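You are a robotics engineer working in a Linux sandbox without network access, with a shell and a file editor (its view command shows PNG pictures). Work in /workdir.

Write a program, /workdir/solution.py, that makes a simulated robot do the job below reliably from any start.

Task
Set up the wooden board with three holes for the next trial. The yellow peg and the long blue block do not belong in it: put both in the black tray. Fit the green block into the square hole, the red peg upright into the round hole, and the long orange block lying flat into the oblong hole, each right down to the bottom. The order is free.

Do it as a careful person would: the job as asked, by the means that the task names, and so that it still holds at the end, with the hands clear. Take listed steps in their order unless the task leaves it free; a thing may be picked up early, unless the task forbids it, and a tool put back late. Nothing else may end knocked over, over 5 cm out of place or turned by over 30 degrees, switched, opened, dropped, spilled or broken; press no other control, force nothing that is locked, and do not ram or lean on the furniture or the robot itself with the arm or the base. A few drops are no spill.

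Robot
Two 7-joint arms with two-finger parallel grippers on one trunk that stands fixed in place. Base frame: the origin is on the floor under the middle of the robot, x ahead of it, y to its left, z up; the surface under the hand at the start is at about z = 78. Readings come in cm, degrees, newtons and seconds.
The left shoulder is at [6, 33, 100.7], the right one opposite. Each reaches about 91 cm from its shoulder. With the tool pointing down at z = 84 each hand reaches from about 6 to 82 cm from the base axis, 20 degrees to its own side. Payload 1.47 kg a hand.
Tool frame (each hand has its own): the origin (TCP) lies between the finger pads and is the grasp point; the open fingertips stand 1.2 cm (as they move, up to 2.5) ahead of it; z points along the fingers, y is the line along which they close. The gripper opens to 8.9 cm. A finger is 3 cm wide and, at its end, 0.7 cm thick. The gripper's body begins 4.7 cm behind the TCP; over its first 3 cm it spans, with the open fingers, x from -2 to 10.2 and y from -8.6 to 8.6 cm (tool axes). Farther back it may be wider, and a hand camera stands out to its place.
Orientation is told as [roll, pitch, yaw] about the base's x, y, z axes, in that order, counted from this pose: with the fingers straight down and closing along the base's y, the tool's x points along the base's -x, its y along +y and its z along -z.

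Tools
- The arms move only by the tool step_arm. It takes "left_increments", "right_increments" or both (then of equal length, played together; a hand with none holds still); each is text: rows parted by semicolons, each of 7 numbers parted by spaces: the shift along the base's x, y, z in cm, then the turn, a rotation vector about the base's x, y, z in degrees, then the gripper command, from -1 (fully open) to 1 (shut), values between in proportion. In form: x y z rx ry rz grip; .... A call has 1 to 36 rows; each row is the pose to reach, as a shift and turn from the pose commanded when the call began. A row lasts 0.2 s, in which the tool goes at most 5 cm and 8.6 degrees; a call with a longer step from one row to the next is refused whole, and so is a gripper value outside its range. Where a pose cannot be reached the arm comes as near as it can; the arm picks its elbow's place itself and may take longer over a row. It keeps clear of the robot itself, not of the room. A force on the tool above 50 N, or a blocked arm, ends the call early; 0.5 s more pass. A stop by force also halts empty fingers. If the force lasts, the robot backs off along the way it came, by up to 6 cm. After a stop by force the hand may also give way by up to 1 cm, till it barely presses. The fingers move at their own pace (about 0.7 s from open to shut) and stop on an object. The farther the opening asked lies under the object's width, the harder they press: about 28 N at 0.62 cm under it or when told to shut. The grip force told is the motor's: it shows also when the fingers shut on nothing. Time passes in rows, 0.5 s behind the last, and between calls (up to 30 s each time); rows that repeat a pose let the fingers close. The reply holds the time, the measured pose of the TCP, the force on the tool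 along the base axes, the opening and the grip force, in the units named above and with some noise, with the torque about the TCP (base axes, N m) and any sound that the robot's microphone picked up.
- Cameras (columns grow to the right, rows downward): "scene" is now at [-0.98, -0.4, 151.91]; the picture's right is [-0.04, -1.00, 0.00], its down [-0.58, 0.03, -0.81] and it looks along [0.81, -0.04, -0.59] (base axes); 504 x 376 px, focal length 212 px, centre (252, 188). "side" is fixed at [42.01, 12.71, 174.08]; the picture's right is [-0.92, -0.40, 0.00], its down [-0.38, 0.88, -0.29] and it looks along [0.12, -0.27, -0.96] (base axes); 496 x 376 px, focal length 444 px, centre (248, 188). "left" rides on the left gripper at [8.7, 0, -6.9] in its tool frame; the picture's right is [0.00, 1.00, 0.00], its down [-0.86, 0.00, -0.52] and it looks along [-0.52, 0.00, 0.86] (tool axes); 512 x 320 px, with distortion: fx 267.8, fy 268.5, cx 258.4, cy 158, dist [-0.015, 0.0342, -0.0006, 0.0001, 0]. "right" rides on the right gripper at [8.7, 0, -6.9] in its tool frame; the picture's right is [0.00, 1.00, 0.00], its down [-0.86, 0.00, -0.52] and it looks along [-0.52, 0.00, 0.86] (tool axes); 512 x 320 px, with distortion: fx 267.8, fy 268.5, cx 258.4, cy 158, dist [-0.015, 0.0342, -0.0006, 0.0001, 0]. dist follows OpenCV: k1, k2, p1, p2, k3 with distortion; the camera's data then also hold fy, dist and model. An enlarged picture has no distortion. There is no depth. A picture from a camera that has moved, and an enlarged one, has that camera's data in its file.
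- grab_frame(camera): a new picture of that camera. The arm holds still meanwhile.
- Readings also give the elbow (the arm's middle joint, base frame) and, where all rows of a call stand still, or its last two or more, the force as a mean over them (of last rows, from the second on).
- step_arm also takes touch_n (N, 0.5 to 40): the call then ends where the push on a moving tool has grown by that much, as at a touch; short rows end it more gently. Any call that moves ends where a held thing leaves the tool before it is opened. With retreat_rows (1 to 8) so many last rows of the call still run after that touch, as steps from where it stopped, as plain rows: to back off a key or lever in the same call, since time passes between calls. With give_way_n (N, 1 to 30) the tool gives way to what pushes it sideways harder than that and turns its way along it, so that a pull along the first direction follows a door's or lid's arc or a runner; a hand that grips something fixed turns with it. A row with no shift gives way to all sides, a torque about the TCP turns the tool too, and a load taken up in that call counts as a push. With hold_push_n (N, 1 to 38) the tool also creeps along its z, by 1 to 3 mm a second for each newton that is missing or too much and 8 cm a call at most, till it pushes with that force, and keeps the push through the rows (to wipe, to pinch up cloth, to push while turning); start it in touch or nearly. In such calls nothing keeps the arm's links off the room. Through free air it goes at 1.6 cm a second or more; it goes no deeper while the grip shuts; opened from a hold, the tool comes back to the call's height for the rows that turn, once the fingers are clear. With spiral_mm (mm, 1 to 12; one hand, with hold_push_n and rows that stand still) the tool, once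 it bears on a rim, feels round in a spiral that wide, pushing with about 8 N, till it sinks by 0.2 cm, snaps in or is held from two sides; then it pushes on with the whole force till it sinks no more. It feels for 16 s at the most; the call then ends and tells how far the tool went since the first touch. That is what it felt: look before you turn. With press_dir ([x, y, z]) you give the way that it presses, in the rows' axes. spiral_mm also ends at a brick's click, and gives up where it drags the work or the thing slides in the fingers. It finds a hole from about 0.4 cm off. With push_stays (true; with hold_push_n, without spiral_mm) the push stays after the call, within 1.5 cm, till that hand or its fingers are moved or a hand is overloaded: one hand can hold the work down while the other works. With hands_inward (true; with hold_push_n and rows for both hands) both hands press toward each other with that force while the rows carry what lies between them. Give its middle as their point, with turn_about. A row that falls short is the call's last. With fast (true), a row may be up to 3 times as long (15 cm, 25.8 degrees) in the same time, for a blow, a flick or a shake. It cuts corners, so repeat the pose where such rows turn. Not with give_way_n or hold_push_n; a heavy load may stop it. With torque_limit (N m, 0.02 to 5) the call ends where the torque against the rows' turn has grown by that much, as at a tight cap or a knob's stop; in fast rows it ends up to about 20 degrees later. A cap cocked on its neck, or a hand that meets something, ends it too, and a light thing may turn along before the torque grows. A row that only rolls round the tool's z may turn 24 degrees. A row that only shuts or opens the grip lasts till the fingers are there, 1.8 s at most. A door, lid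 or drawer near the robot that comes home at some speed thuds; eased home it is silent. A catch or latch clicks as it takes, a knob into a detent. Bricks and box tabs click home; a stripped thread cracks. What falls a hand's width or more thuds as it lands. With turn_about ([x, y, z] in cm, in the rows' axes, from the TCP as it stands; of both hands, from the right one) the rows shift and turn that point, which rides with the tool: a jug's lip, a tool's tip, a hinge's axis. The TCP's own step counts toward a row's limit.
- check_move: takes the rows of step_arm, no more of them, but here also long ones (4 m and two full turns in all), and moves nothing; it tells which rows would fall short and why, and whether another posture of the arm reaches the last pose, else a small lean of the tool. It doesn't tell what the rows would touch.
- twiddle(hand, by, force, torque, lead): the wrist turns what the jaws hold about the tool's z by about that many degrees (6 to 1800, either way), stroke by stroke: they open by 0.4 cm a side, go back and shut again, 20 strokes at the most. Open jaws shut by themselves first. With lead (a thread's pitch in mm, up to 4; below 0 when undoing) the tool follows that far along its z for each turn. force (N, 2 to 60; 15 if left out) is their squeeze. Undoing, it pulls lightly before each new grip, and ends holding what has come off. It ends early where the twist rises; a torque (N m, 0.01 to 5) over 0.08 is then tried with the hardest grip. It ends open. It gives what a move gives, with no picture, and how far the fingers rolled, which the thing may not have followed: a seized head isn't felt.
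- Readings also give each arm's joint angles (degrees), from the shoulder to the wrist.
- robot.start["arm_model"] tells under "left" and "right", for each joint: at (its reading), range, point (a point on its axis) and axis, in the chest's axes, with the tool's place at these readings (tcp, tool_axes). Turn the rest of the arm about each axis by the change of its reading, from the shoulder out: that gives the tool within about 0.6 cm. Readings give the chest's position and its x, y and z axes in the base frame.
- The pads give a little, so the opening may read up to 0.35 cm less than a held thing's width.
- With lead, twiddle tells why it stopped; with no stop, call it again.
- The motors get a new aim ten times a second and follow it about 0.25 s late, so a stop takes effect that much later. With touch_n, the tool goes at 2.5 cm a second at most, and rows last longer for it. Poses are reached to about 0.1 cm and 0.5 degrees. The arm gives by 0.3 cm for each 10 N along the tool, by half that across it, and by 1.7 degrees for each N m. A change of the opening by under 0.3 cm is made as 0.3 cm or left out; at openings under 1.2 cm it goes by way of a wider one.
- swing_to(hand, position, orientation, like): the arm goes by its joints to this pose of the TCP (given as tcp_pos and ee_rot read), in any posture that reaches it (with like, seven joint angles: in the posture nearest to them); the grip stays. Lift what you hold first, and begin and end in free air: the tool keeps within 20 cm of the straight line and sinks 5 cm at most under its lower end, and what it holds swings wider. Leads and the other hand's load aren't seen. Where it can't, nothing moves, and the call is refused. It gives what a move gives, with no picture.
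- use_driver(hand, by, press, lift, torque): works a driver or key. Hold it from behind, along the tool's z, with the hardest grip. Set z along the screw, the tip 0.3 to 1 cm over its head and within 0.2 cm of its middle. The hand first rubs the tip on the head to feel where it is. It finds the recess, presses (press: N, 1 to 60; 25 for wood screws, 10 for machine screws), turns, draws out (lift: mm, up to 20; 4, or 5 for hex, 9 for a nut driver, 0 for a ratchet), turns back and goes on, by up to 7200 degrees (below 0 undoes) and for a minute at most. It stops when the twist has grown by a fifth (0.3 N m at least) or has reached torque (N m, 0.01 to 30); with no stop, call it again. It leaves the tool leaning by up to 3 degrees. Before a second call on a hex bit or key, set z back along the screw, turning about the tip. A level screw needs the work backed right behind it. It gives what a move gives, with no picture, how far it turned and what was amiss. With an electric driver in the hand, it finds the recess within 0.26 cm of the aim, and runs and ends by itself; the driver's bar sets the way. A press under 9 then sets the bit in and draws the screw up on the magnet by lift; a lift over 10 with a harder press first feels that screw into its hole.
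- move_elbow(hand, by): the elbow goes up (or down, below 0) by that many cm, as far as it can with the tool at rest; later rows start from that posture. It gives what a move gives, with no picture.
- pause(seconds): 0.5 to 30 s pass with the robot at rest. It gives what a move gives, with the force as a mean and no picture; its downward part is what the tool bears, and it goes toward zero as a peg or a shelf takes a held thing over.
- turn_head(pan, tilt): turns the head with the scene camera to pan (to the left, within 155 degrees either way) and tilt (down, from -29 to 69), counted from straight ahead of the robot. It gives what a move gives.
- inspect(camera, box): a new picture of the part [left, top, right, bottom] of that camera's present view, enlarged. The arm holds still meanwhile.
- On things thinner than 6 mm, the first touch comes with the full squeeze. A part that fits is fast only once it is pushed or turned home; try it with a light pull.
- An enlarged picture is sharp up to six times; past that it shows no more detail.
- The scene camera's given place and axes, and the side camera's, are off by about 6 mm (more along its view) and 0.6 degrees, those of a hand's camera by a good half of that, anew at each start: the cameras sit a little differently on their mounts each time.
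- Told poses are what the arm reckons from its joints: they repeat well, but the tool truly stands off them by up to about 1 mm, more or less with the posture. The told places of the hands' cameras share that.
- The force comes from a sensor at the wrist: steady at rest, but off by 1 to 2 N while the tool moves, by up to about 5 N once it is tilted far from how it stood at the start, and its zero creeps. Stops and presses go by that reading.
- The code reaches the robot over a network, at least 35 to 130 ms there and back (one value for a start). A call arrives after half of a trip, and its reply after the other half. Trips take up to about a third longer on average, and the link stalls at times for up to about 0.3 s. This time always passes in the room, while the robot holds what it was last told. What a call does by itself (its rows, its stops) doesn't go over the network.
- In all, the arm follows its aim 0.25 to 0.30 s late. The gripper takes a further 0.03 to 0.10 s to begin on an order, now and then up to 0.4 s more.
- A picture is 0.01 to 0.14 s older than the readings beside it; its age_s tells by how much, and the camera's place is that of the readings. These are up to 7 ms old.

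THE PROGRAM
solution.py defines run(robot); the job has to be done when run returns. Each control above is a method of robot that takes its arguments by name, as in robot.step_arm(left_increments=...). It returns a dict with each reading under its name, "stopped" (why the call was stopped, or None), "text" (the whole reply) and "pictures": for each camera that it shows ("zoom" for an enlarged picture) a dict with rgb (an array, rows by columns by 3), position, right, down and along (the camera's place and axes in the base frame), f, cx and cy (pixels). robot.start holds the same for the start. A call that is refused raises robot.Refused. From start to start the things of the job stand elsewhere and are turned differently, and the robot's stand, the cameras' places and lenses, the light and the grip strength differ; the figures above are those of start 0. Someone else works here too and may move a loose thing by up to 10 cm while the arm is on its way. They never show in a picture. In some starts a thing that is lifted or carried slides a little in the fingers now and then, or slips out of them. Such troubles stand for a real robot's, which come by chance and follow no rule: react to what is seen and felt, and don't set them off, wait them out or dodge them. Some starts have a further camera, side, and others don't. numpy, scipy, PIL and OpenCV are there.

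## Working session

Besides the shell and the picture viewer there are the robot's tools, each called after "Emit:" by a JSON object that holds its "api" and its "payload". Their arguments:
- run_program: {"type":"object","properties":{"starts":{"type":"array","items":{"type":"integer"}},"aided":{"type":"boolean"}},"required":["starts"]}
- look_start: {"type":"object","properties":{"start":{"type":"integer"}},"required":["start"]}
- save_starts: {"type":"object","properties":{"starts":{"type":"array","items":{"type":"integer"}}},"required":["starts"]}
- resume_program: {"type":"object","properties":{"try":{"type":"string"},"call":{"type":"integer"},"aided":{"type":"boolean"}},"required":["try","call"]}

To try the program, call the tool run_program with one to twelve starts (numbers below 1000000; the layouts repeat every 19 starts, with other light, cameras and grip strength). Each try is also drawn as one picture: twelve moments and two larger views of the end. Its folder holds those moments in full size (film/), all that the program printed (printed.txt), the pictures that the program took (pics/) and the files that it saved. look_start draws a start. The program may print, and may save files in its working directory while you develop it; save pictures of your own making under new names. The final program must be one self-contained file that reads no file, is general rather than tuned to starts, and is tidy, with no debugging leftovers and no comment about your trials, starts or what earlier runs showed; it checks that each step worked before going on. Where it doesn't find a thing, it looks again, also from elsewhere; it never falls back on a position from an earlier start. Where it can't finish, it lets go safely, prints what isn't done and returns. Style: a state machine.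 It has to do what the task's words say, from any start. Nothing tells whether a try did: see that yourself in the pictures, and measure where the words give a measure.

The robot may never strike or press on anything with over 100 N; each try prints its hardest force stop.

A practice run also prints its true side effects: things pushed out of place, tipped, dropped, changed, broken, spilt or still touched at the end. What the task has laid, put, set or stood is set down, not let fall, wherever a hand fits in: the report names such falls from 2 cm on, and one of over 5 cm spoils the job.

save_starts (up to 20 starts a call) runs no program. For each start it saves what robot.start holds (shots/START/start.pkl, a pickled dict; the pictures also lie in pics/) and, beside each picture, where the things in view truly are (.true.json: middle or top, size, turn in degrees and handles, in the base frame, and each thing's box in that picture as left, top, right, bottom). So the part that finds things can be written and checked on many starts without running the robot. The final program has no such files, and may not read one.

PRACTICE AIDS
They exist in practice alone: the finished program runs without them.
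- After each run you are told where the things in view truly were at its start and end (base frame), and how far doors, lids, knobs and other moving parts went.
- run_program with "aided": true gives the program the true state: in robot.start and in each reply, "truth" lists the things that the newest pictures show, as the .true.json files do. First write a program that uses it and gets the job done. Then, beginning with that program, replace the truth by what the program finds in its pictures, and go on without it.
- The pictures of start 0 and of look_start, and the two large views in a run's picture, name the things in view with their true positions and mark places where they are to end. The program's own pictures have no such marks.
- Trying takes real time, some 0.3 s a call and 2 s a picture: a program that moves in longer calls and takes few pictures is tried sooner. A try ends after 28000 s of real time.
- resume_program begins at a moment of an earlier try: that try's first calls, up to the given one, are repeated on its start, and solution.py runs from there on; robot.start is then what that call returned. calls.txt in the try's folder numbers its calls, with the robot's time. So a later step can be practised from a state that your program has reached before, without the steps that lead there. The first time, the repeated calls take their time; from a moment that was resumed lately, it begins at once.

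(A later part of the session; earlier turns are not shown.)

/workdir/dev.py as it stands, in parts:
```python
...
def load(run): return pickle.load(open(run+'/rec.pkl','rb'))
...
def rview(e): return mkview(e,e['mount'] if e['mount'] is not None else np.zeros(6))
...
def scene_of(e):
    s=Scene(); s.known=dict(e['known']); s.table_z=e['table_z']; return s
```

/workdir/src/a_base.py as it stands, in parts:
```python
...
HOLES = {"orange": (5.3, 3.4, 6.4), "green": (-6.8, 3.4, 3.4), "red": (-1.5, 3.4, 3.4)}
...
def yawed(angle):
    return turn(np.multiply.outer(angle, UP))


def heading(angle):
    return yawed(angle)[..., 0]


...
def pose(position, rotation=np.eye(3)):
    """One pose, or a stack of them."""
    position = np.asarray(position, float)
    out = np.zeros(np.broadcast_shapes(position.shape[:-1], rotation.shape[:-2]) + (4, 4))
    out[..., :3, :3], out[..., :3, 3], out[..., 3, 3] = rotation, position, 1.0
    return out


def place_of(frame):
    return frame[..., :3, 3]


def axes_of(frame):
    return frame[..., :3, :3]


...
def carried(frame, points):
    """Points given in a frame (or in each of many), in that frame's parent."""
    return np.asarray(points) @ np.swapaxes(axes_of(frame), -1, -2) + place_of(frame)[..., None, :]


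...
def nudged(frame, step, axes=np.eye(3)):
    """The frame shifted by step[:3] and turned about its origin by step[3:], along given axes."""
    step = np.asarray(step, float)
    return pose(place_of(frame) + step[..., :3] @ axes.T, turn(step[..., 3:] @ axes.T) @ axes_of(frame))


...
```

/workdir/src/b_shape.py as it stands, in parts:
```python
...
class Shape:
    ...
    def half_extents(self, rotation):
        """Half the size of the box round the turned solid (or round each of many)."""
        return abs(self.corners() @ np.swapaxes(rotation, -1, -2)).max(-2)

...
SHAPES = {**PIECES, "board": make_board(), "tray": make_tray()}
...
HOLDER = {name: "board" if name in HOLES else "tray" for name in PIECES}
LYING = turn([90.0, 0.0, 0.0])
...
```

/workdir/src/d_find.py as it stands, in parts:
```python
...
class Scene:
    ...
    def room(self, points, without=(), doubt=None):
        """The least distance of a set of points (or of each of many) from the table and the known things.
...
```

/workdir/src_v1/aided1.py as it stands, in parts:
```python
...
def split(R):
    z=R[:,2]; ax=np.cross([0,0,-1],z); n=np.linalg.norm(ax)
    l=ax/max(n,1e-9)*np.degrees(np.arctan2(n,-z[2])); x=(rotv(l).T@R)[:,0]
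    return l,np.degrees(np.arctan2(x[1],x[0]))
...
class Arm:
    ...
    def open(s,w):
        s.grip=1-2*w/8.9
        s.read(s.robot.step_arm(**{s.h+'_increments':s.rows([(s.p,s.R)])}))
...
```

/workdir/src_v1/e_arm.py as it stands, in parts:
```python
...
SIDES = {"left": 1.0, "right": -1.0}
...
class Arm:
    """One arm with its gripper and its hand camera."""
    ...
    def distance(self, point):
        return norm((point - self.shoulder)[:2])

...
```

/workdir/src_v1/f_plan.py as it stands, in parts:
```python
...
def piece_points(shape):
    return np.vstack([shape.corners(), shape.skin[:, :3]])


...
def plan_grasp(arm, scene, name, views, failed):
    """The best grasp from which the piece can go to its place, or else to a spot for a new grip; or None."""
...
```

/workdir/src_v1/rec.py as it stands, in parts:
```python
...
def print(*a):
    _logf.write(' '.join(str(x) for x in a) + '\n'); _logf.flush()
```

Emit:
{"api": "run_program", "payload": {"starts": [0,1,2,3,4,6,8], "aided": true}}

```text
start 0: the program ran to its end; ended at 606 s after 365 calls; force stops 0; side effects: none; picture: runs/008_start0/film.png
truly, at the start (base frame, cm): round peg middle [53.4, 6.8, 81.8], turned 180.0 degrees; tray top [68.2, -5.1, 78.4], turned -172.0 degrees; long blue block middle [53.4, -5.3, 81.8], turned 180.0 degrees; green block middle [76.7, -41.3, 79.5], turned -46.0 degrees; square hole top [53.4, 6.8, 78.8], turned 180.0 degrees; round peg middle [66.4, 11.6, 81.0], turned 139.0 degrees; round hole top [53.4, 1.5, 78.8], turned 180.0 degrees; long orange block middle [58.1, -18.5, 79.5], turned -21.0 degrees; oblong hole top [53.4, -5.3, 78.8], turned 180.0 degrees; block scale tare button middle [49.9, 36.5, 79.9], slid to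 -0.0 (shut 0.0, open 0.2); fitting board middle [53.4, 0.0, 79.3], turned 180.0 degrees; long red block middle [63.6, -30.4, 79.5], turned 180.0 degrees; block scale middle [58.5, 42.0, 78.9], turned -90.0 degrees; long red block middle [63.6, -40.4, 79.5], turned -179.0 degrees; scale power button middle [49.9, 47.5, 80.1], slid to -0.0 (shut 0.0, open 0.2); sorting tray middle [68.2, -5.1, 79.6], turned -172.0 degrees
truly, at the end (base frame, cm): round peg middle [93.4, 9.0, 79.5], turned 23.0 degrees; tray top [68.2, -5.1, 78.4], turned -172.0 degrees; long blue block middle [64.7, -5.7, 79.9], turned 10.0 degrees; green block middle [53.4, 6.7, 80.3], turned 0.0 degrees; square hole top [53.4, 6.7, 78.8], turned -180.0 degrees; round peg middle [53.4, 1.3, 81.8], turned 143.0 degrees; round hole top [53.4, 1.4, 78.8], turned -180.0 degrees; long orange block middle [53.3, -5.3, 80.3], turned 0.0 degrees; oblong hole top [53.4, -5.4, 78.8], turned -180.0 degrees; scale power button middle [49.9, 47.5, 80.1], slid to -0.0 (shut 0.0, open 0.2); block scale tare button middle [49.9, 36.5, 79.9], slid to -0.0 (shut 0.0, open 0.2); block scale middle [58.5, 42.0, 78.9], turned -90.0 degrees; long red block middle [63.6, -40.4, 79.5], turned -179.0 degrees
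truly, parts that move: block scale tare button slides from 0 (shut) to 2 (open) mm: -0 at the start, -0 to -0 on the way, -0 at the end; scale power button slides from 0 (shut) to 2 (open) mm: -0 at the start, -0 to -0 on the way, -0 at the end; timer reset button slides from 0 (shut) to 3 (open) mm: -0 at the start, -0 to -0 on the way, -0 at the end; block box lid turns from 0 (shut) to 104 (open) degrees: -0 at the start, -0 to -0 on the way, -0 at the end; timer stop button slides from 0 (shut) to 3 (open) mm: -0 at the start, -0 to -0 on the way, -0 at the end; timer start button slides from 0 (shut) to 3 (open) mm: -0 at the start, -0 to -0 on the way, -0 at the end
Not done: yellow peg into the tray.

start 1: the program ran to its end; ended at 297 s after 179 calls; force stops 0; side effects: peg was dropped, not set down; round peg was let fall 6 cm into its place; long blue block was let fall 4 cm into its place; picture: runs/008_start1/film.png
truly, at the start (base frame, cm): round peg middle [50.0, 13.3, 81.8], turned 180.0 degrees; tray top [67.5, 17.6, 78.4], turned 20.0 degrees; long blue block middle [50.0, 1.2, 81.8], turned 180.0 degrees; green block middle [65.4, -37.4, 79.5], turned 42.0 degrees; square hole top [50.0, 13.3, 78.8], turned 180.0 degrees; round peg middle [69.9, 30.1, 81.0], turned -108.0 degrees; round hole top [50.0, 8.0, 78.8], turned 180.0 degrees; long orange block middle [56.5, -12.6, 79.5], turned 35.0 degrees; oblong hole top [50.0, 1.2, 78.8], turned 180.0 degrees; fitting board middle [50.0, 6.5, 79.3], turned 180.0 degrees; block scale tare button middle [49.9, 46.5, 79.9], slid to -0.0 (shut 0.0, open 0.2); sorting tray middle [67.5, 17.6, 79.6], turned 20.0 degrees; long red block middle [60.2, -23.9, 79.5], turned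 180.0 degrees; long red block middle [60.2, -33.9, 79.5], turned -179.0 degrees
truly, at the end (base frame, cm): round peg middle [67.3, 16.2, 79.9], turned -110.0 degrees; tray top [67.5, 17.6, 78.4], turned 20.0 degrees; long blue block middle [70.7, 19.7, 81.4], turned 169.0 degrees; green block middle [50.0, 13.5, 80.3], turned 90.0 degrees; square hole top [50.0, 13.3, 78.8], turned 180.0 degrees; round peg middle [49.9, 8.0, 81.8], turned -117.0 degrees; round hole top [50.0, 8.0, 78.8], turned 180.0 degrees; long orange block middle [49.9, 1.3, 80.3], turned 0.0 degrees; oblong hole top [50.0, 1.2, 78.8], turned 180.0 degrees; scale power button middle [49.9, 57.5, 80.1], slid to -0.0 (shut 0.0, open 0.2); block scale tare button middle [49.9, 46.5, 79.9], slid to -0.0 (shut 0.0, open 0.2); block scale middle [58.5, 52.0, 78.9], turned -90.0 degrees; long red block middle [60.2, -33.9, 79.5], turned -179.0 degrees
truly, parts that move: block scale tare button slides from 0 (shut) to 2 (open) mm: -0 at the start, -0 to -0 on the way, -0 at the end; scale power button slides from 0 (shut) to 2 (open) mm: -0 at the start, -0 to -0 on the way, -0 at the end; timer reset button slides from 0 (shut) to 3 (open) mm: -0 at the start, -0 to -0 on the way, -0 at the end; timer stop button slides from 0 (shut) to 3 (open) mm: -0 at the start, -0 to -0 on the way, -0 at the end; timer start button slides from 0 (shut) to 3 (open) mm: -0 at the start, -0 to -0 on the way, -0 at the end; block box lid turns from 0 (shut) to 104 (open) degrees: -0 at the start, -0 to -0 on the way, -0 at the end
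All five pieces are in place.

start 2: the program ran to its end; ended at 481 s after 302 calls; force stops 0; side effects: none; picture: runs/008_start2/film.png
truly, at the start (base frame, cm): round peg middle [42.8, 11.8, 81.8], turned 180.0 degrees; tray top [65.1, 4.8, 78.4], turned -25.0 degrees; long blue block middle [42.8, -0.3, 81.8], turned 180.0 degrees; green block middle [59.2, -35.8, 79.5], turned 89.0 degrees; square hole top [42.8, 11.8, 78.8], turned 180.0 degrees; round peg middle [56.6, 27.7, 81.0], turned 15.0 degrees; round hole top [42.8, 6.5, 78.8], turned 180.0 degrees; long orange block middle [45.4, -13.2, 79.5], turned -64.0 degrees; oblong hole top [42.8, -0.3, 78.8], turned 180.0 degrees; fitting board middle [42.8, 5.0, 79.3], turned 180.0 degrees; sorting tray middle [65.1, 4.8, 79.6], turned -25.0 degrees; block scale tare button middle [49.9, 41.5, 79.9], slid to -0.0 (shut 0.0, open 0.2); long red block middle [53.0, -25.4, 79.5], turned 180.0 degrees; long red block middle [53.0, -35.4, 79.5], turned -179.0 degrees; purple block middle [63.0, -24.9, 79.5], turned 178.0 degrees; block scale middle [58.5, 47.0, 78.9], turned -90.0 degrees
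truly, at the end (base frame, cm): round peg middle [61.4, 5.3, 81.4], turned -180.0 degrees; tray top [65.1, 4.8, 78.4], turned -25.0 degrees; long blue block middle [68.3, 3.3, 79.9], turned -94.0 degrees; green block middle [42.8, 11.6, 80.3], turned -1.0 degrees; square hole top [42.8, 11.8, 78.8], turned 180.0 degrees; round peg middle [42.8, 6.5, 81.8], turned -152.0 degrees; round hole top [42.8, 6.5, 78.8], turned 180.0 degrees; long orange block middle [42.9, -0.3, 80.3], turned 0.0 degrees; oblong hole top [42.8, -0.3, 78.8], turned 180.0 degrees; scale power button middle [49.9, 52.5, 80.1], slid to -0.0 (shut 0.0, open 0.2); block scale tare button middle [49.9, 41.5, 79.9], slid to -0.0 (shut 0.0, open 0.2); block scale middle [58.5, 47.0, 78.9], turned -90.0 degrees; long red block middle [53.0, -35.4, 79.5], turned -179.0 degrees; orange block middle [62.8, -44.6, 79.5], turned -179.0 degrees
truly, parts that move: block scale tare button slides from 0 (shut) to 2 (open) mm: -0 at the start, -0 to -0 on the way, -0 at the end; scale power button slides from 0 (shut) to 2 (open) mm: -0 at the start, -0 to -0 on the way, -0 at the end; timer reset button slides from 0 (shut) to 3 (open) mm: -0 at the start, -0 to -0 on the way, -0 at the end; block box lid turns from 0 (shut) to 104 (open) degrees: -0 at the start, -0 to -0 on the way, -0 at the end
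All five pieces are in place.

start 3: the program ran to its end; ended at 448 s after 269 calls; force stops 0; side effects: none; picture: runs/008_start3/film.png
truly, at the start (base frame, cm): round peg middle [54.6, 16.8, 81.8], turned 180.0 degrees; tray top [70.8, 18.2, 78.4], turned 105.0 degrees; long blue block middle [54.6, 4.7, 81.8], turned 180.0 degrees; green block middle [68.5, -37.8, 79.5], turned 74.0 degrees; square hole top [54.6, 16.8, 78.8], turned 180.0 degrees; round peg middle [67.1, 32.2, 81.0], turned 2.0 degrees; round hole top [54.6, 11.5, 78.8], turned 180.0 degrees; long orange block middle [58.7, -7.3, 79.5], turned -18.0 degrees; oblong hole top [54.6, 4.7, 78.8], turned 180.0 degrees; fitting board middle [54.6, 10.0, 79.3], turned 180.0 degrees; sorting tray middle [70.8, 18.2, 79.6], turned 105.0 degrees; long red block middle [64.8, -20.4, 79.5], turned 180.0 degrees; block scale tare button middle [64.9, 46.5, 79.9], slid to -0.0 (shut 0.0, open 0.2); long red block middle [64.8, -30.4, 79.5], turned -179.0 degrees
truly, at the end (base frame, cm): round peg middle [69.0, 21.2, 81.4], turned -180.0 degrees; tray top [70.8, 18.2, 78.4], turned 105.0 degrees; long blue block middle [70.9, 14.4, 81.4], turned -180.0 degrees; green block middle [54.5, 16.8, 80.3], turned 89.0 degrees; square hole top [54.6, 16.8, 78.8], turned 180.0 degrees; round peg middle [54.7, 11.5, 81.8], turned 16.0 degrees; round hole top [54.6, 11.5, 78.8], turned 180.0 degrees; long orange block middle [54.6, 4.7, 80.3], turned 0.0 degrees; oblong hole top [54.6, 4.7, 78.8], turned 180.0 degrees; scale power button middle [64.9, 57.5, 80.1], slid to -0.0 (shut 0.0, open 0.2); block scale tare button middle [64.9, 46.5, 79.9], slid to -0.0 (shut 0.0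, open 0.2)
truly, parts that move: block scale tare button slides from 0 (shut) to 2 (open) mm: -0 at the start, -0 to -0 on the way, -0 at the end; scale power button slides from 0 (shut) to 2 (open) mm: -0 at the start, -0 to -0 on the way, -0 at the end; block box lid turns from 0 (shut) to 104 (open) degrees: -0 at the start, -0 to -0 on the way, -0 at the end
All five pieces are in place.

start 4: the program ran to its end; ended at 467 s after 284 calls; force stops 0; side effects: none; picture: runs/008_start4/film.png
truly, at the start (base frame, cm): round peg middle [50.0, 2.7, 81.8], turned 180.0 degrees; tray top [67.5, 11.7, 78.4], turned 91.0 degrees; long blue block middle [50.0, -9.4, 81.8], turned 180.0 degrees; green block middle [65.2, -40.8, 79.5], turned -57.0 degrees; square hole top [50.0, 2.7, 78.8], turned 180.0 degrees; round peg middle [64.6, 23.7, 81.0], turned 96.0 degrees; round hole top [50.0, -2.6, 78.8], turned 180.0 degrees; long orange block middle [57.3, -22.5, 79.5], turned -107.0 degrees; oblong hole top [50.0, -9.4, 78.8], turned 180.0 degrees; fitting board middle [50.0, -4.1, 79.3], turned 180.0 degrees; block scale tare button middle [49.9, 41.5, 79.9], slid to -0.0 (shut 0.0, open 0.2); sorting tray middle [67.5, 11.7, 79.6], turned 91.0 degrees; long red block middle [60.2, -34.5, 79.5], turned 180.0 degrees; long red block middle [60.2, -44.5, 79.5], turned -179.0 degrees; block scale middle [58.5, 47.0, 78.9], turned -90.0 degrees; purple block middle [70.2, -34.0, 79.5], turned 178.0 degrees
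truly, at the end (base frame, cm): round peg middle [66.6, 8.0, 81.4], turned 149.0 degrees; tray top [67.5, 11.7, 78.4], turned 91.0 degrees; long blue block middle [66.5, 15.2, 81.4], turned 121.0 degrees; green block middle [50.0, 2.7, 80.3], turned -89.0 degrees; square hole top [50.0, 2.7, 78.8], turned 180.0 degrees; round peg middle [50.1, -2.6, 81.8], turned 96.0 degrees; round hole top [50.0, -2.6, 78.8], turned 180.0 degrees; long orange block middle [50.1, -9.3, 80.3], turned 0.0 degrees; oblong hole top [50.0, -9.4, 78.8], turned 180.0 degrees; scale power button middle [49.9, 52.5, 80.1], slid to -0.0 (shut 0.0, open 0.2); block scale tare button middle [49.9, 41.5, 79.9], slid to -0.0 (shut 0.0, open 0.2); block scale middle [58.5, 47.0, 78.9], turned -90.0 degrees; long red block middle [60.2, -44.5, 79.5], turned -179.0 degrees; orange block middle [70.0, -53.7, 79.5], turned -179.0 degrees; long red block middle [60.2, -34.5, 79.5], turned 180.0 degrees
truly, parts that move: block scale tare button slides from 0 (shut) to 2 (open) mm: -0 at the start, -0 to -0 on the way, -0 at the end; scale power button slides from 0 (shut) to 2 (open) mm: -0 at the start, -0 to -0 on the way, -0 at the end; timer reset button slides from 0 (shut) to 3 (open) mm: -0 at the start, -0 to -0 on the way, -0 at the end; timer stop button slides from 0 (shut) to 3 (open) mm: -0 at the start, -0 to -0 on the way, -0 at the end; timer start button slides from 0 (shut) to 3 (open) mm: -0 at the start, -0 to -0 on the way, -0 at the end; block box lid turns from 0 (shut) to 104 (open) degrees: -0 at the start, -0 to -0 on the way, -0 at the end
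All five pieces are in place.

start 6: the program ran to its end; ended at 506 s after 314 calls; force stops 0; side effects: none; picture: runs/008_start6/film.png
truly, at the start (base frame, cm): round peg middle [50.0, 10.4, 81.8], turned 180.0 degrees; tray top [65.3, 1.1, 78.4], turned -7.0 degrees; long blue block middle [50.0, -1.7, 81.8], turned 180.0 degrees; green block middle [68.1, -40.6, 79.5], turned -70.0 degrees; square hole top [50.0, 10.4, 78.8], turned 180.0 degrees; round peg middle [75.5, 20.1, 81.0], turned -117.0 degrees; round hole top [50.0, 5.1, 78.8], turned 180.0 degrees; long orange block middle [52.1, -20.4, 79.5], turned 158.0 degrees; oblong hole top [50.0, -1.7, 78.8], turned 180.0 degrees; long red block middle [60.2, -26.8, 79.5], turned 180.0 degrees; long red block middle [60.2, -36.8, 79.5], turned -179.0 degrees; fitting board middle [50.0, 3.6, 79.3], turned 180.0 degrees; purple block middle [70.2, -26.3, 79.5], turned 178.0 degrees; sorting tray middle [65.3, 1.1, 79.6], turned -7.0 degrees
truly, at the end (base frame, cm): round peg middle [62.2, 1.5, 79.9], turned 173.0 degrees; tray top [65.9, 1.0, 78.4], turned -8.0 degrees; long blue block middle [69.5, 0.6, 79.9], turned -178.0 degrees; green block middle [50.0, 10.4, 80.3], turned -90.0 degrees; square hole top [50.0, 10.4, 78.8], turned 180.0 degrees; round peg middle [50.1, 5.0, 81.8], turned -113.0 degrees; round hole top [50.0, 5.1, 78.8], turned 180.0 degrees; long orange block middle [50.0, -1.9, 80.3], turned -179.0 degrees; oblong hole top [50.0, -1.7, 78.8], turned 180.0 degrees; scale power button middle [49.9, 57.5, 80.1], slid to -0.0 (shut 0.0, open 0.2); block scale tare button middle [49.9, 46.5, 79.9], slid to -0.0 (shut 0.0, open 0.2); block scale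 middle [58.5, 52.0, 78.9], turned -90.0 degrees; long red block middle [60.2, -36.8, 79.5], turned -179.0 degrees; orange block middle [70.0, -46.0, 79.5], turned -179.0 degrees
truly, parts that move: scale power button slides from 0 (shut) to 2 (open) mm: -0 at the start, -0 to -0 on the way, -0 at the end; block scale tare button slides from 0 (shut) to 2 (open) mm: -0 at the start, -0 to -0 on the way, -0 at the end; timer reset button slides from 0 (shut) to 3 (open) mm: -0 at the start, -0 to -0 on the way, -0 at the end; timer stop button slides from 0 (shut) to 3 (open) mm: -0 at the start, -0 to -0 on the way, -0 at the end; timer start button slides from 0 (shut) to 3 (open) mm: -0 at the start, -0 to -0 on the way, -0 at the end; block box lid turns from 0 (shut) to 104 (open) degrees: -0 at the start, -0 to -0 on the way, -0 at the end
All five pieces are in place.

start 8: the program ran to its end; ended at 375 s after 233 calls; force stops 0; side effects: none; picture: runs/008_start8/film.png
truly, at the start (base frame, cm): round peg middle [40.0, 16.8, 81.8], turned 180.0 degrees; tray top [62.4, 3.9, 78.4], turned 95.0 degrees; long blue block middle [40.0, 4.7, 81.8], turned 180.0 degrees; green block middle [63.8, -25.8, 79.5], turned -123.0 degrees; square hole top [40.0, 16.8, 78.8], turned 180.0 degrees; round peg middle [67.9, 32.5, 81.0], turned 57.0 degrees; round hole top [40.0, 11.5, 78.8], turned 180.0 degrees; long orange block middle [43.3, -7.5, 79.5], turned 103.0 degrees; oblong hole top [40.0, 4.7, 78.8], turned 180.0 degrees; long red block middle [50.2, -20.4, 79.5], turned 180.0 degrees; fitting board middle [40.0, 10.0, 79.3], turned 180.0 degrees; long red block middle [50.2, -30.4, 79.5], turned -179.0 degrees; purple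 block middle [60.2, -19.9, 79.5], turned 178.0 degrees; sorting tray middle [62.4, 3.9, 79.6], turned 95.0 degrees; block scale tare button middle [54.9, 46.5, 79.9], slid to -0.0 (shut 0.0, open 0.2); purple block middle [70.0, -19.6, 79.5], turned 179.0 degrees
truly, at the end (base frame, cm): round peg middle [61.2, 7.2, 81.4], turned -176.0 degrees; tray top [62.4, 3.9, 78.4], turned 95.0 degrees; long blue block middle [61.8, 0.2, 81.4], turned 170.0 degrees; green block middle [40.0, 16.8, 80.3], turned -91.0 degrees; square hole top [40.0, 16.8, 78.8], turned 180.0 degrees; round peg middle [40.0, 11.5, 81.8], turned 58.0 degrees; round hole top [40.0, 11.5, 78.8], turned 180.0 degrees; long orange block middle [39.9, 4.7, 80.3], turned -178.0 degrees; oblong hole top [40.0, 4.7, 78.8], turned 180.0 degrees; scale power button middle [54.9, 57.5, 80.1], slid to -0.0 (shut 0.0, open 0.2); block scale tare button middle [54.9, 46.5, 79.9], slid to -0.0 (shut 0.0, open 0.2); block scale middle [63.5, 52.0, 78.9], turned -90.0 degrees; orange block middle [60.0, -39.6, 79.5], turned -179.0 degrees; long red block middle [50.2, -30.4, 79.5], turned -179.0 degrees
truly, parts that move: block scale tare button slides from 0 (shut) to 2 (open) mm: -0 at the start, -0 to -0 on the way, -0 at the end; scale power button slides from 0 (shut) to 2 (open) mm: -0 at the start, -0 to -0 on the way, -0 at the end; block box lid turns from 0 (shut) to 104 (open) degrees: -0 at the start, -0 to -0 on the way, -0 at the end; timer start button slides from 0 (shut) to 3 (open) mm: -0 at the start, -0 to -0 on the way, -0 at the end; timer stop button slides from 0 (shut) to 3 (open) mm: -0 at the start, -0 to -0 on the way, -0 at the end
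All five pieces are in place.
```

```bash
cd /workdir; python lg.py '008*'; grep -n -A32 "HOOK drop5 yellow" runs/008_start0/log.txt | cut -c1-200
```

```text
008_start0 **SURVEY@#0 |Yl y.76 p8/2.8 <<drop5 yellow>> **EXC Slip **LOST@#45 |Yl **yellow=None **SURVEY@#66 |Yl y.76 **noplan |Yr y.79 **noplan |Yl y.73 **noplan |Yr y.76 **noplan |Yl y.73 **noplan |Yr y.80 **noplan |Yl y.73 **noplan |Br b.80 p0/2.8 <<drop5 blue>> **EXC Slip **LOST@#146 |Br b.83 p0/1.4 s0.02 |Or o.70 p0/2.2 <<drop5 orange>> **EXC Slip **LOST@#205 |Or o.75 p0/2.2 s0.60 |Gr g.74 p16/2.6 <<drop5 green>> **EXC Slip **LOST@#263 |Gr g.89 p0/2.2 s0.61 |Rl r.69 p0/2.8 <<drop5 red>> **EXC Slip **LOST@#316 |Rl r.68 p0/2.8 s0.18 END 606
008_start1 **SURVEY@#0 |Yl y.80 p0/2.8 <<drop1 yellow>> **EXC Slip **LOST@#45 |Bl b.85 p0/2.8 <<drop1 blue>> **EXC Slip **LOST@#71 |Or o.82 p0/2.2 <<drop1 orange>> **EXC Slip **LOST@#112 |Gr g.89 p0/2.2 <<drop1 green>> **EXC Slip **LOST@#137 |Rl r.72 p0/2.8 <<drop1 red>> **EXC Slip **LOST@#163 END 297
008_start2 **SURVEY@#0 |Yl y.69 p0/2.8 <<drop0 yellow>> **EXC Slip **LOST@#45 |Yl y.67 p0/2.8 s0.06 |Bl b.88 p8/2.8 <<drop0 blue>> **EXC Slip **LOST@#98 |Bl b.83 p0/1.4 s0.03 |Or o.84 p0/2.2 <<drop0 orange>> **EXC Slip **LOST@#166 |Or o.87 p0/2.2 s0.66 |Gr g.82 p0/2.2 <<drop0 green>> **EXC Slip **LOST@#212 |Gr g.84 p0/2.2 s0.68 |Rl r.75 p0/2.8 <<drop0 red>> **EXC Slip **LOST@#259 |Rl r.86 |Rl r.84 p-42/2.9 s0.08 END 482
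008_start3 **SURVEY@#0 |Yl y.63 p0/2.8 t.58 s0.04 |Bl b.79 p0/2.8 s-0.01 |Or o.86 p0/2.2 <<tray orange>> **EXC Slip **LOST@#114 |Ol o.82 p0/2.2 s0.64 |Gr g.79 p8/2.2 <<tray green>> **EXC Slip **LOST@#174 |Gr g.82 p16/2.6 s0.50 |Rl r.70 p0/2.8 <<tray red>> **EXC Slip **LOST@#221 |Rl r.50 p0/2.8 h.58 s0.03 END 448
008_start4 **SURVEY@#0 |Yl y.74 <<piece yellow>> p0/2.8 t.00 **give_way moved |Yl y.81 |Yl y.72 p0/2.8 <<holder yellow>> **unconf-black **REFIND@#75 t.58 s0.04 |Bl b.87 p0/2.8 <<along blue>> **unconf-black **REFIND@#113 s-0.01 |Or o.74 <<nudge orange>> p0/2.2 **give_way moved |Or o.74 p0/2.2 <<holder orange>> **unconf-wood **REFIND@#158 b.58 slid(-0.1,0.4,0) s0.27 |Gr g.87 <<piece green>> p0/2.2 t.00 **give_way moved |Gr g.87 |Gr g.86 p0/2.2 <<along green>> **unconf-wood **REFIND@#212 s0.33 |Rl r.79 <<piece red>> p0/2.8 t.00 **give_way moved |Rl r.76 |Rl r.73 p0/2.8 s0.08 END 467
008_start6 **SURVEY@#0 |Yl y.83 p0/2.8 <<topple yellow>> **EXC Slip **LOST@#46 |Yl y.73 p0/1.8 s0.08 |Bl b.88 p8/2.8 <<topple blue>> **EXC Slip **LOST@#108 |Bl b.72 p0/1.8 t.09 **give_way moved |Bl b.57 p0/1.8 t.10 **give_way moved |Bl b.80 p-15/1.8 s0.07 |Or o.90 p0/2.2 <<slide orange>> slid(-0.6,0.5,-19) s0.72 |Gr g.81 p0/2.2 <<slide green>> slid(-0.7,1.4,-17) s0.04 |Rl r.67 p8/2.8 <<topple red>> **EXC Slip **LOST@#256 |Rl r.72 p48/2.6*TABLE h.43 s0.04 |Rl r.69 p0/2.8 s0.03 END 506
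008_start8 **SURVEY@#0 |Yl y.68 p0/2.8 <<slide yellow>> slid(-0.7,0.7,-17) s0.08 <<board blue>> |Bl **unconf-wood |Bl b.75 |Bl b.85 p0/2.8 s0.08 <<lead orange>> |Or o.81 |Or o.86 p0/2.2 <<late orange>> s1.89 s0.58 <<lead green>> |Gr g.54 |Gr g.91 p0/2.2 s0.67 <<lead red>> |Rl r.70 |Rl r.70 p0/2.8 <<slide red>> slid(-0.6,0.5,-17) s0.09 END 375
28:HOOK drop5 yellow
29-    EXC Slip 
30-[95s #45 p13] lost yellow left 
31-[98s #48 p13] check board left 
32-    find board 0.85 [53.41  0.05 79.43] yaw -179.6 zz 1.00 | err [0.01 0.05 0.13] dyaw 0.4 tilt 0
33-    find orange None
34-    find green None
35-    find red None
36-    done []
37-[106s #54 p15] check tray left 
38-    find tray 0.86 [68.23 -5.04 79.73] yaw 8.7 zz 1.00 | err [0.03 0.06 0.13] dyaw 0.7 tilt 0
39-    find yellow None
40-    find blue None
41-    done []
42-[113s #60 p17] locate yellow left 
43-    is_confirmed True wood 0.77 [53.41  0.02 79.43] yaw -179.6 zz 1.00 | err [0.01 0.02 0.13] dyaw 0.4 tilt 0
44-    search_tilted [0.09, 0.07, 0.05, 0.04, 0.05]
45-    find yellow None
46-    done []
47-[121s #66 p19] survey yellow left 
48-    lead yellow [92.38  9.52 79.63] yaw 22.3 zz 0.00 | err [-1.02  0.52  0.13] dyaw -0.7 tilt 90 []
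49-    lead blue [53.66 -4.37 81.93] yaw 0.4 zz 1.00 | err [0.26 0.93 0.13] dyaw 0.4 tilt 0 []
50-    lead orange [ 57.04 -17.91  79.5 ] yaw 158.9 zz 0.00 | err [-1.06  0.59  0.  ] dyaw -0.1 tilt 0 []
51-    lead green [ 75.31 -40.71  79.5 ] yaw 44.8 zz 1.00 | err [-1.39  0.59  0.  ] dyaw 0.8 tilt 0 []
52-    lead red [66.82 11.85 79.5 ] yaw 96.4 zz 0.00 | err [ 0.42  0.25 -1.5 ] dyaw -42.6 tilt 0 [array([ 63., -30.,  80.]), array([ 63., -39.,  80.])]
53-    lead board [53.41  0.02 79.43] yaw -179.6 zz 1.00 []
54-    lead tray [68.23 -5.04 79.73] yaw 8.7 zz 1.00 []
55-    cpu 11.56
56-[132s #73 p22] locate yellow left 
57-    find yellow 0.76 [93.43  9.17 79.63] yaw 23.7 zz 0.00 | err [0.03 0.17 0.13] dyaw 0.7 tilt 90
58-    done []
59-[152s #78 p24] grasp yellow left 
60-    plan_grasp None
```

View /workdir/runs/008_start0/film.png

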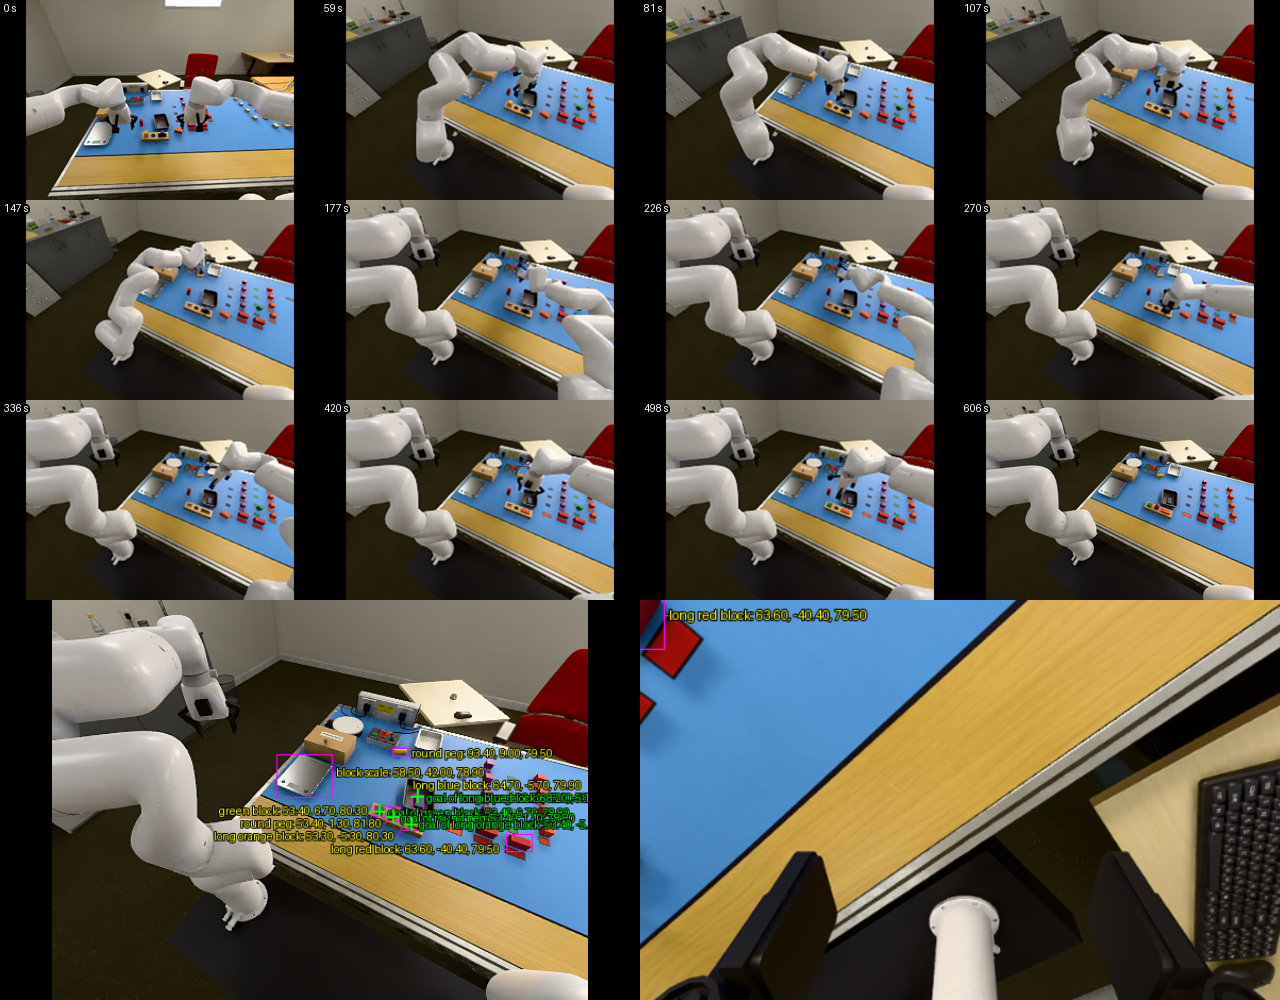

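```bash
cd /workdir && grep -A42 "HOOK topple blue" runs/008_start6/log.txt | cut -c1-200 | tail -30; grep -A12 "HOOK slide green" runs/008_start6/log.txt | cut -c1-200;  grep -A45 "HOOK topple red" runs/008_start6/log.txt | cut -c1-200 | grep -v "find \(orange\|green\|blue\|yellow\)"; grep -A14 "HOOK holder orange" runs/008_start4/log.txt | cut -c1-200
```

```text
    done ['yellow']
[203s #123 p31] locate blue left 
    is_confirmed True wood 0.91 [50.06  3.69 79.31] yaw 180.0 zz 1.00 | err [0.06 0.09 0.01] dyaw -0.0 tilt 0
    search_tilted [0.71, 0.72, 0.72, 0.7, 0.71, 0.71]
    find blue 0.72 [54.73  3.03 82.43] yaw 177.7 zz 0.45 | err [ 0.13 -0.57  0.83] dyaw -2.3 tilt 63
    done ['yellow']
[212s #129 p33] grasp blue left 
    plan_grasp 2.96 tray pitch 0 twist 26 stretch 50.0 grip [-0.    0.    1.79]
    track 0.09 shift [0.55 1.43 0.  ] [55.28  4.46 82.43] yaw 175.6 zz 0.45 | err [ 0.58 -0.84  0.93] dyaw -4.4 tilt 62
    give_way moved
[221s #133 p34] locate blue left 
    is_confirmed True wood 0.83 [50.04  3.71 79.31] yaw 179.9 zz 1.00 | err [0.04 0.11 0.01] dyaw -0.1 tilt 0
    search_tilted [0.5, 0.43, 0.57, 0.38, 0.55, 0.44]
    find blue 0.57 [55.1   5.85 82.72] yaw -177.0 zz 0.47 | err [ 0.3  -0.85  1.32] dyaw 3.0 tilt 61
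    done ['yellow']
[228s #139 p36] grasp blue left 
    plan_grasp 3.13 tray pitch 0 twist 24 stretch 48.4 grip [0.   0.   1.79]
    track 0.10 shift [0.69 1.33 0.  ] [55.78  7.19 82.72] yaw -168.5 zz 0.47 | err [ 0.48 -0.61  1.52] dyaw 11.5 tilt 63
    give_way moved
[235s #143 p37] locate blue left 
    is_confirmed True wood 0.93 [50.04  3.67 79.31] yaw 180.0 zz 1.00 | err [0.04 0.07 0.01] dyaw -0.0 tilt 0
    search_tilted [0.8, 0.8, 0.8, 0.8, 0.8, 0.8]
    find blue 0.80 [55.37  7.89 81.2 ] yaw 179.7 zz 0.45 | err [ 0.07  0.09 -0.  ] dyaw -0.3 tilt 63
    done ['yellow']
[241s #149 p39] grasp blue left 
    plan_grasp 3.44 tray pitch -15 twist 20 stretch 54.6 grip [-0.    0.    1.79]
    track 0.90 shift [-0.04 -0.01  0.  ] [55.33  7.88 81.2 ] yaw 179.6 zz 0.45 | err [ 0.03  0.08 -0.  ] dyaw -0.4 tilt 63
[258s #157 p40] carry blue left tray
    hover tray at [69.06  1.   85.81] goal [69.12  1.11 81.67] pitch 12 twist -54 stretch 60.6 w 2.99
[263s #158 p40] align blue left 
HOOK slide green
    hover board at [49.92 10.55 86.06] goal [49.95 10.55 82.51] pitch 0 twist -45 stretch 54.7 w 2.99
[367s #226 p57] align green right 
    find_held 0.87 slid [-0.71 -0.04  1.35] [ -0.01 -16.81  -0.02] [49.81 10.58 83.12] yaw 179.9 zz 1.00 | err [-0.09  0.08  0.02] dyaw -0.1 tilt 0
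    is_confirmed True wood 0.91 [49.9   3.66 79.32] yaw 179.8 zz 1.00 | err [-0.1   0.06  0.02] dyaw -0.2 tilt 0
[368s #228 p58] lower green right board
    stop#229 stopped in row 15 (right hand): the force on the t [50.11, 10.43, 83.3] [0.4, -0.2, 0.7]
    shortfall 0.04 xy [0.01 0.02]
[372s #229 p58] release green right 
[375s #232 p58] check board right 
    find board 0.83 [49.95  3.74 79.32] yaw 179.8 zz 1.00 | err [-0.05  0.14  0.02] dyaw -0.2 tilt 0
    find orange 0.90 [49.95 -1.77 80.32] yaw 0.2 zz 0.00 | err [-0.05  0.13  0.02] dyaw -0.8 tilt 0
    find green 0.88 [49.99 10.54 80.32] yaw -0.5 zz 1.00 | err [-0.01  0.14  0.02] dyaw -0.5 tilt 0
HOOK topple red
    EXC Slip 
[410s #256 p63] lost red left 
[413s #259 p63] locate red left 
    find red 0.72 [70.91 19.77 79.52] yaw 72.7 zz 0.00 | err [0.01 0.17 0.02] dyaw -0.3 tilt 90
    done ['blue', 'green', 'orange', 'yellow']
[421s #265 p65] grasp red left 
    plan_grasp 11.68 table pitch 48 twist -6 stretch 41.8 grip [0.   0.   2.59]
    track 0.92 shift [0.03 0.   0.  ] [70.94 19.78 79.52] yaw 132.1 zz -0.00 | err [0.04 0.18 0.02] dyaw -30.9 tilt 90
[436s #273 p66] carry red left table
    hover table at [53.63 23.45 87.71] goal [53.67 23.55 82.95] pitch -42 twist -4 stretch 59.7 w 2.95
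[441s #274 p66] align red left 
    find_held 0.43 slid [-0.08 -0.1   0.02] [ 0.01 -1.94 -0.04] [51.92 24.02 85.81] yaw -15.2 zz -1.00 | err [0.12 0.02 0.01] dyaw 7.8 tilt 2
[443s #276 p67] lower red left table
    stop#277 stopped in row 21 (left hand): the force on the to [53.63, 23.51, 83.01] [-0.5, 0.4, 0.7]
    shortfall 0.04 xy [-0.03  0.05]
[448s #277 p67] release red left 
[451s #280 p67] locate red left 
    find red 0.69 [51.96 24.04 81.02] yaw 0.0 zz 1.00 | err [0.06 0.14 0.02] dyaw 23.0 tilt 0
    done ['blue', 'green', 'orange', 'yellow']
[459s #286 p69] grasp red left 
    plan_grasp 0.66 board pitch 0 twist -4 stretch 40.0 grip [0.   0.   2.79]
    track 0.73 shift [-0.01 -0.01  0.  ] [51.94 24.03 81.02] yaw 171.0 zz 1.00 | err [0.04 0.13 0.02] dyaw 14.0 tilt 0
[471s #294 p70] carry red left board
    hover board at [49.93  5.24 88.4 ] goal [49.96  5.24 84.61] pitch 0 twist 17 stretch 45.2 w 2.95
[475s #295 p70] align red left 
    find_held 0.72 slid [-0.   -0.09  0.01] [-0.01  0.83 -0.  ] [49.96  5.34 85.6 ] yaw 164.8 zz 1.00 | err [ 0.06  0.14 -0.  ] dyaw 7.8 tilt 0
    is_confirmed True wood 0.91 [50.05  3.7  79.32] yaw -180.0 zz 1.00 | err [0.05 0.1  0.02] dyaw 0.0 tilt 0
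[477s #297 p71] lower red left board
    stop#298 stopped in row 17 (left hand): the force on the to [50.17, 5.07, 84.65] [0.2, 0.1, 0.3]
    shortfall 0.03 xy [ 0.1  -0.02]
[481s #298 p71] release red left 
[484s #301 p71] check board left 
    find board 0.75 [50.07  3.69 79.32] yaw -180.0 zz 1.00 | err [0.07 0.09 0.02] dyaw 0.0 tilt 0
    find red 0.78 [50.12  5.15 81.82] yaw 0.0 zz 1.00 | err [0.02 0.15 0.02] dyaw 23.0 tilt 0
    done ['blue', 'green', 'orange', 'red', 'yellow']
[490s #307 p73] check tray left 
    find tray 0.68 [65.93  1.16 79.62] yaw 172.4 zz 1.00 | err [0.03 0.16 0.02] dyaw 0.4 tilt 0
    done ['blue', 'green', 'orange', 'red', 'yellow']
END 505.60 cpu 111.59
HOOK holder orange
[272s #156 p46] carry orange right board
    hover board at [ 46.48 -15.19  86.35] goal [ 46.47 -15.27  82.54] pitch 0 twist -98 stretch 37.2 w 3.00
[275s #157 p46] align orange right 
    find_held 0.81 slid [-0.05  0.03 -0.05] [ 0.05 -0.95 -0.35] [ 46.43 -15.14  84.21] yaw -72.2 zz -0.02 | err [0.03 0.06 0.11] dyaw 1.8 tilt 0
    is_confirmed False wood 0.04 [ 45.03 -10.15  79.34] yaw -164.5 zz 1.00 | err [-4.97 -6.05  0.04] dyaw 15.5 tilt 0
[275s #158 p47] refind orange right 
    find board 0.58 [50.15 -3.99 79.34] yaw -179.8 zz 1.00 | err [0.15 0.11 0.04] dyaw 0.2 tilt 0
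    find board 0.72 [50.14 -4.01 79.34] yaw -179.7 zz 1.00 | err [0.14 0.09 0.04] dyaw 0.3 tilt 0
    hover board at [50.07 -9.3  86.3 ] goal [50.13 -9.3  82.49] pitch 1 twist 62 stretch 42.8 w 3.00
[298s #168 p51] align orange right 
    find_held 0.81 slid [-0.08  0.17  0.4 ] [ 0.07  0.21 -0.13] [50.26 -9.39 83.75] yaw -26.2 zz 0.00 | err [0.26 0.01 0.05] dyaw -26.2 tilt 1
    is_confirmed True wood 0.93 [50.2  -4.07 79.34] yaw -179.8 zz 1.00 | err [0.2  0.03 0.04] dyaw 0.2 tilt 0
[300s #170 p52] lower orange right board
    stop#171 stopped in row 14 (right hand): the force on the t [50.05, -9.27, 83.16] [0.1, -0.1, 0.9]
```

```bash
cd /workdir && cat > t19.py <<'E'
from dev import *
from multiprocessing import Pool
class FR:
    def __init__(s,st): s.start=st
def job(run):
    L=load(run); rng=np.random.default_rng(1); out=[]
    st=pickle.load(open('shots/0/start.pkl','rb')); arms=[Arm(FR(st),h) for h in SIDES]
    for e in L:
        t=e['tag'].split()
        if t[0]!='grasp': continue
        name=t[1]
        for trial in range(4):
            sc=scene_of(e); sc.overview=[rview(x) for x in L[:3]]
            if name in HOLES and trial<2 or name in('orange','green'):
                kind='moved'; f=nudged(sc.known[name],[*(heading(rng.uniform(0,360))*rng.uniform(5,10)),0,0,rng.uniform(-30,30)])
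            else:
                kind='rolled'; d=rng.uniform(0,360); mid=(place_of(sc.known[name])+place_of(sc.known[HOLDER[name]]))/2+heading(d)*rng.uniform(3,22 if name!='blue' else 8)
                f=pose([*mid[:2],79.5],yawed(d if name!='blue' else rng.uniform(0,360))@LYING)
            if sc.room(carried(f,piece_points(SHAPES[name]))+[0,0,.5],[name])<0.3: continue
            sc.known[name]=f; t0=time.time()
            P=[plan_grasp(a,sc,name,[],[]) for a in arms]; P=[p for p in P if p]
            p=min(P,key=lambda p:p.cost) if P else None
            out.append((name,kind,place_of(f).round(),round(min(a.distance(place_of(f)) for a in arms)),None if p is None else (p.target,round(p.cost,1),round(2*SHAPES[name].half_extents(axes_of(p.grip))[1])),time.time()-t0))
    return out
if __name__=='__main__':
    R=sum(Pool(2).map(job,sum((sorted(glob.glob('runs/'+g)) for g in sys.argv[1:]),[])),[])
    C=collections.Counter((r[0],r[1],r[4] and (r[4][0],r[4][2])) for r in R)
    for k in sorted(C,key=str): print(k,C[k])
    for r in R:
        if r[4] is None: print(r[:4])
    print('time',np.mean([r[5] for r in R]),max(r[5] for r in R))
E
time python t19.py '006*' '007*'
```

```text
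('blue', 'rolled', ('tray', 3)) 15
('green', 'moved', ('board', 3)) 72
('orange', 'moved', ('board', 3)) 71
('red', 'moved', ('board', 3)) 28
('red', 'rolled', ('table', 3)) 17
('yellow', 'rolled', ('tray', 3)) 41
time 0.740570885236146 4.986210823059082
real	1m33.426s
user	3m2.662s
sys	0m2.409s
```

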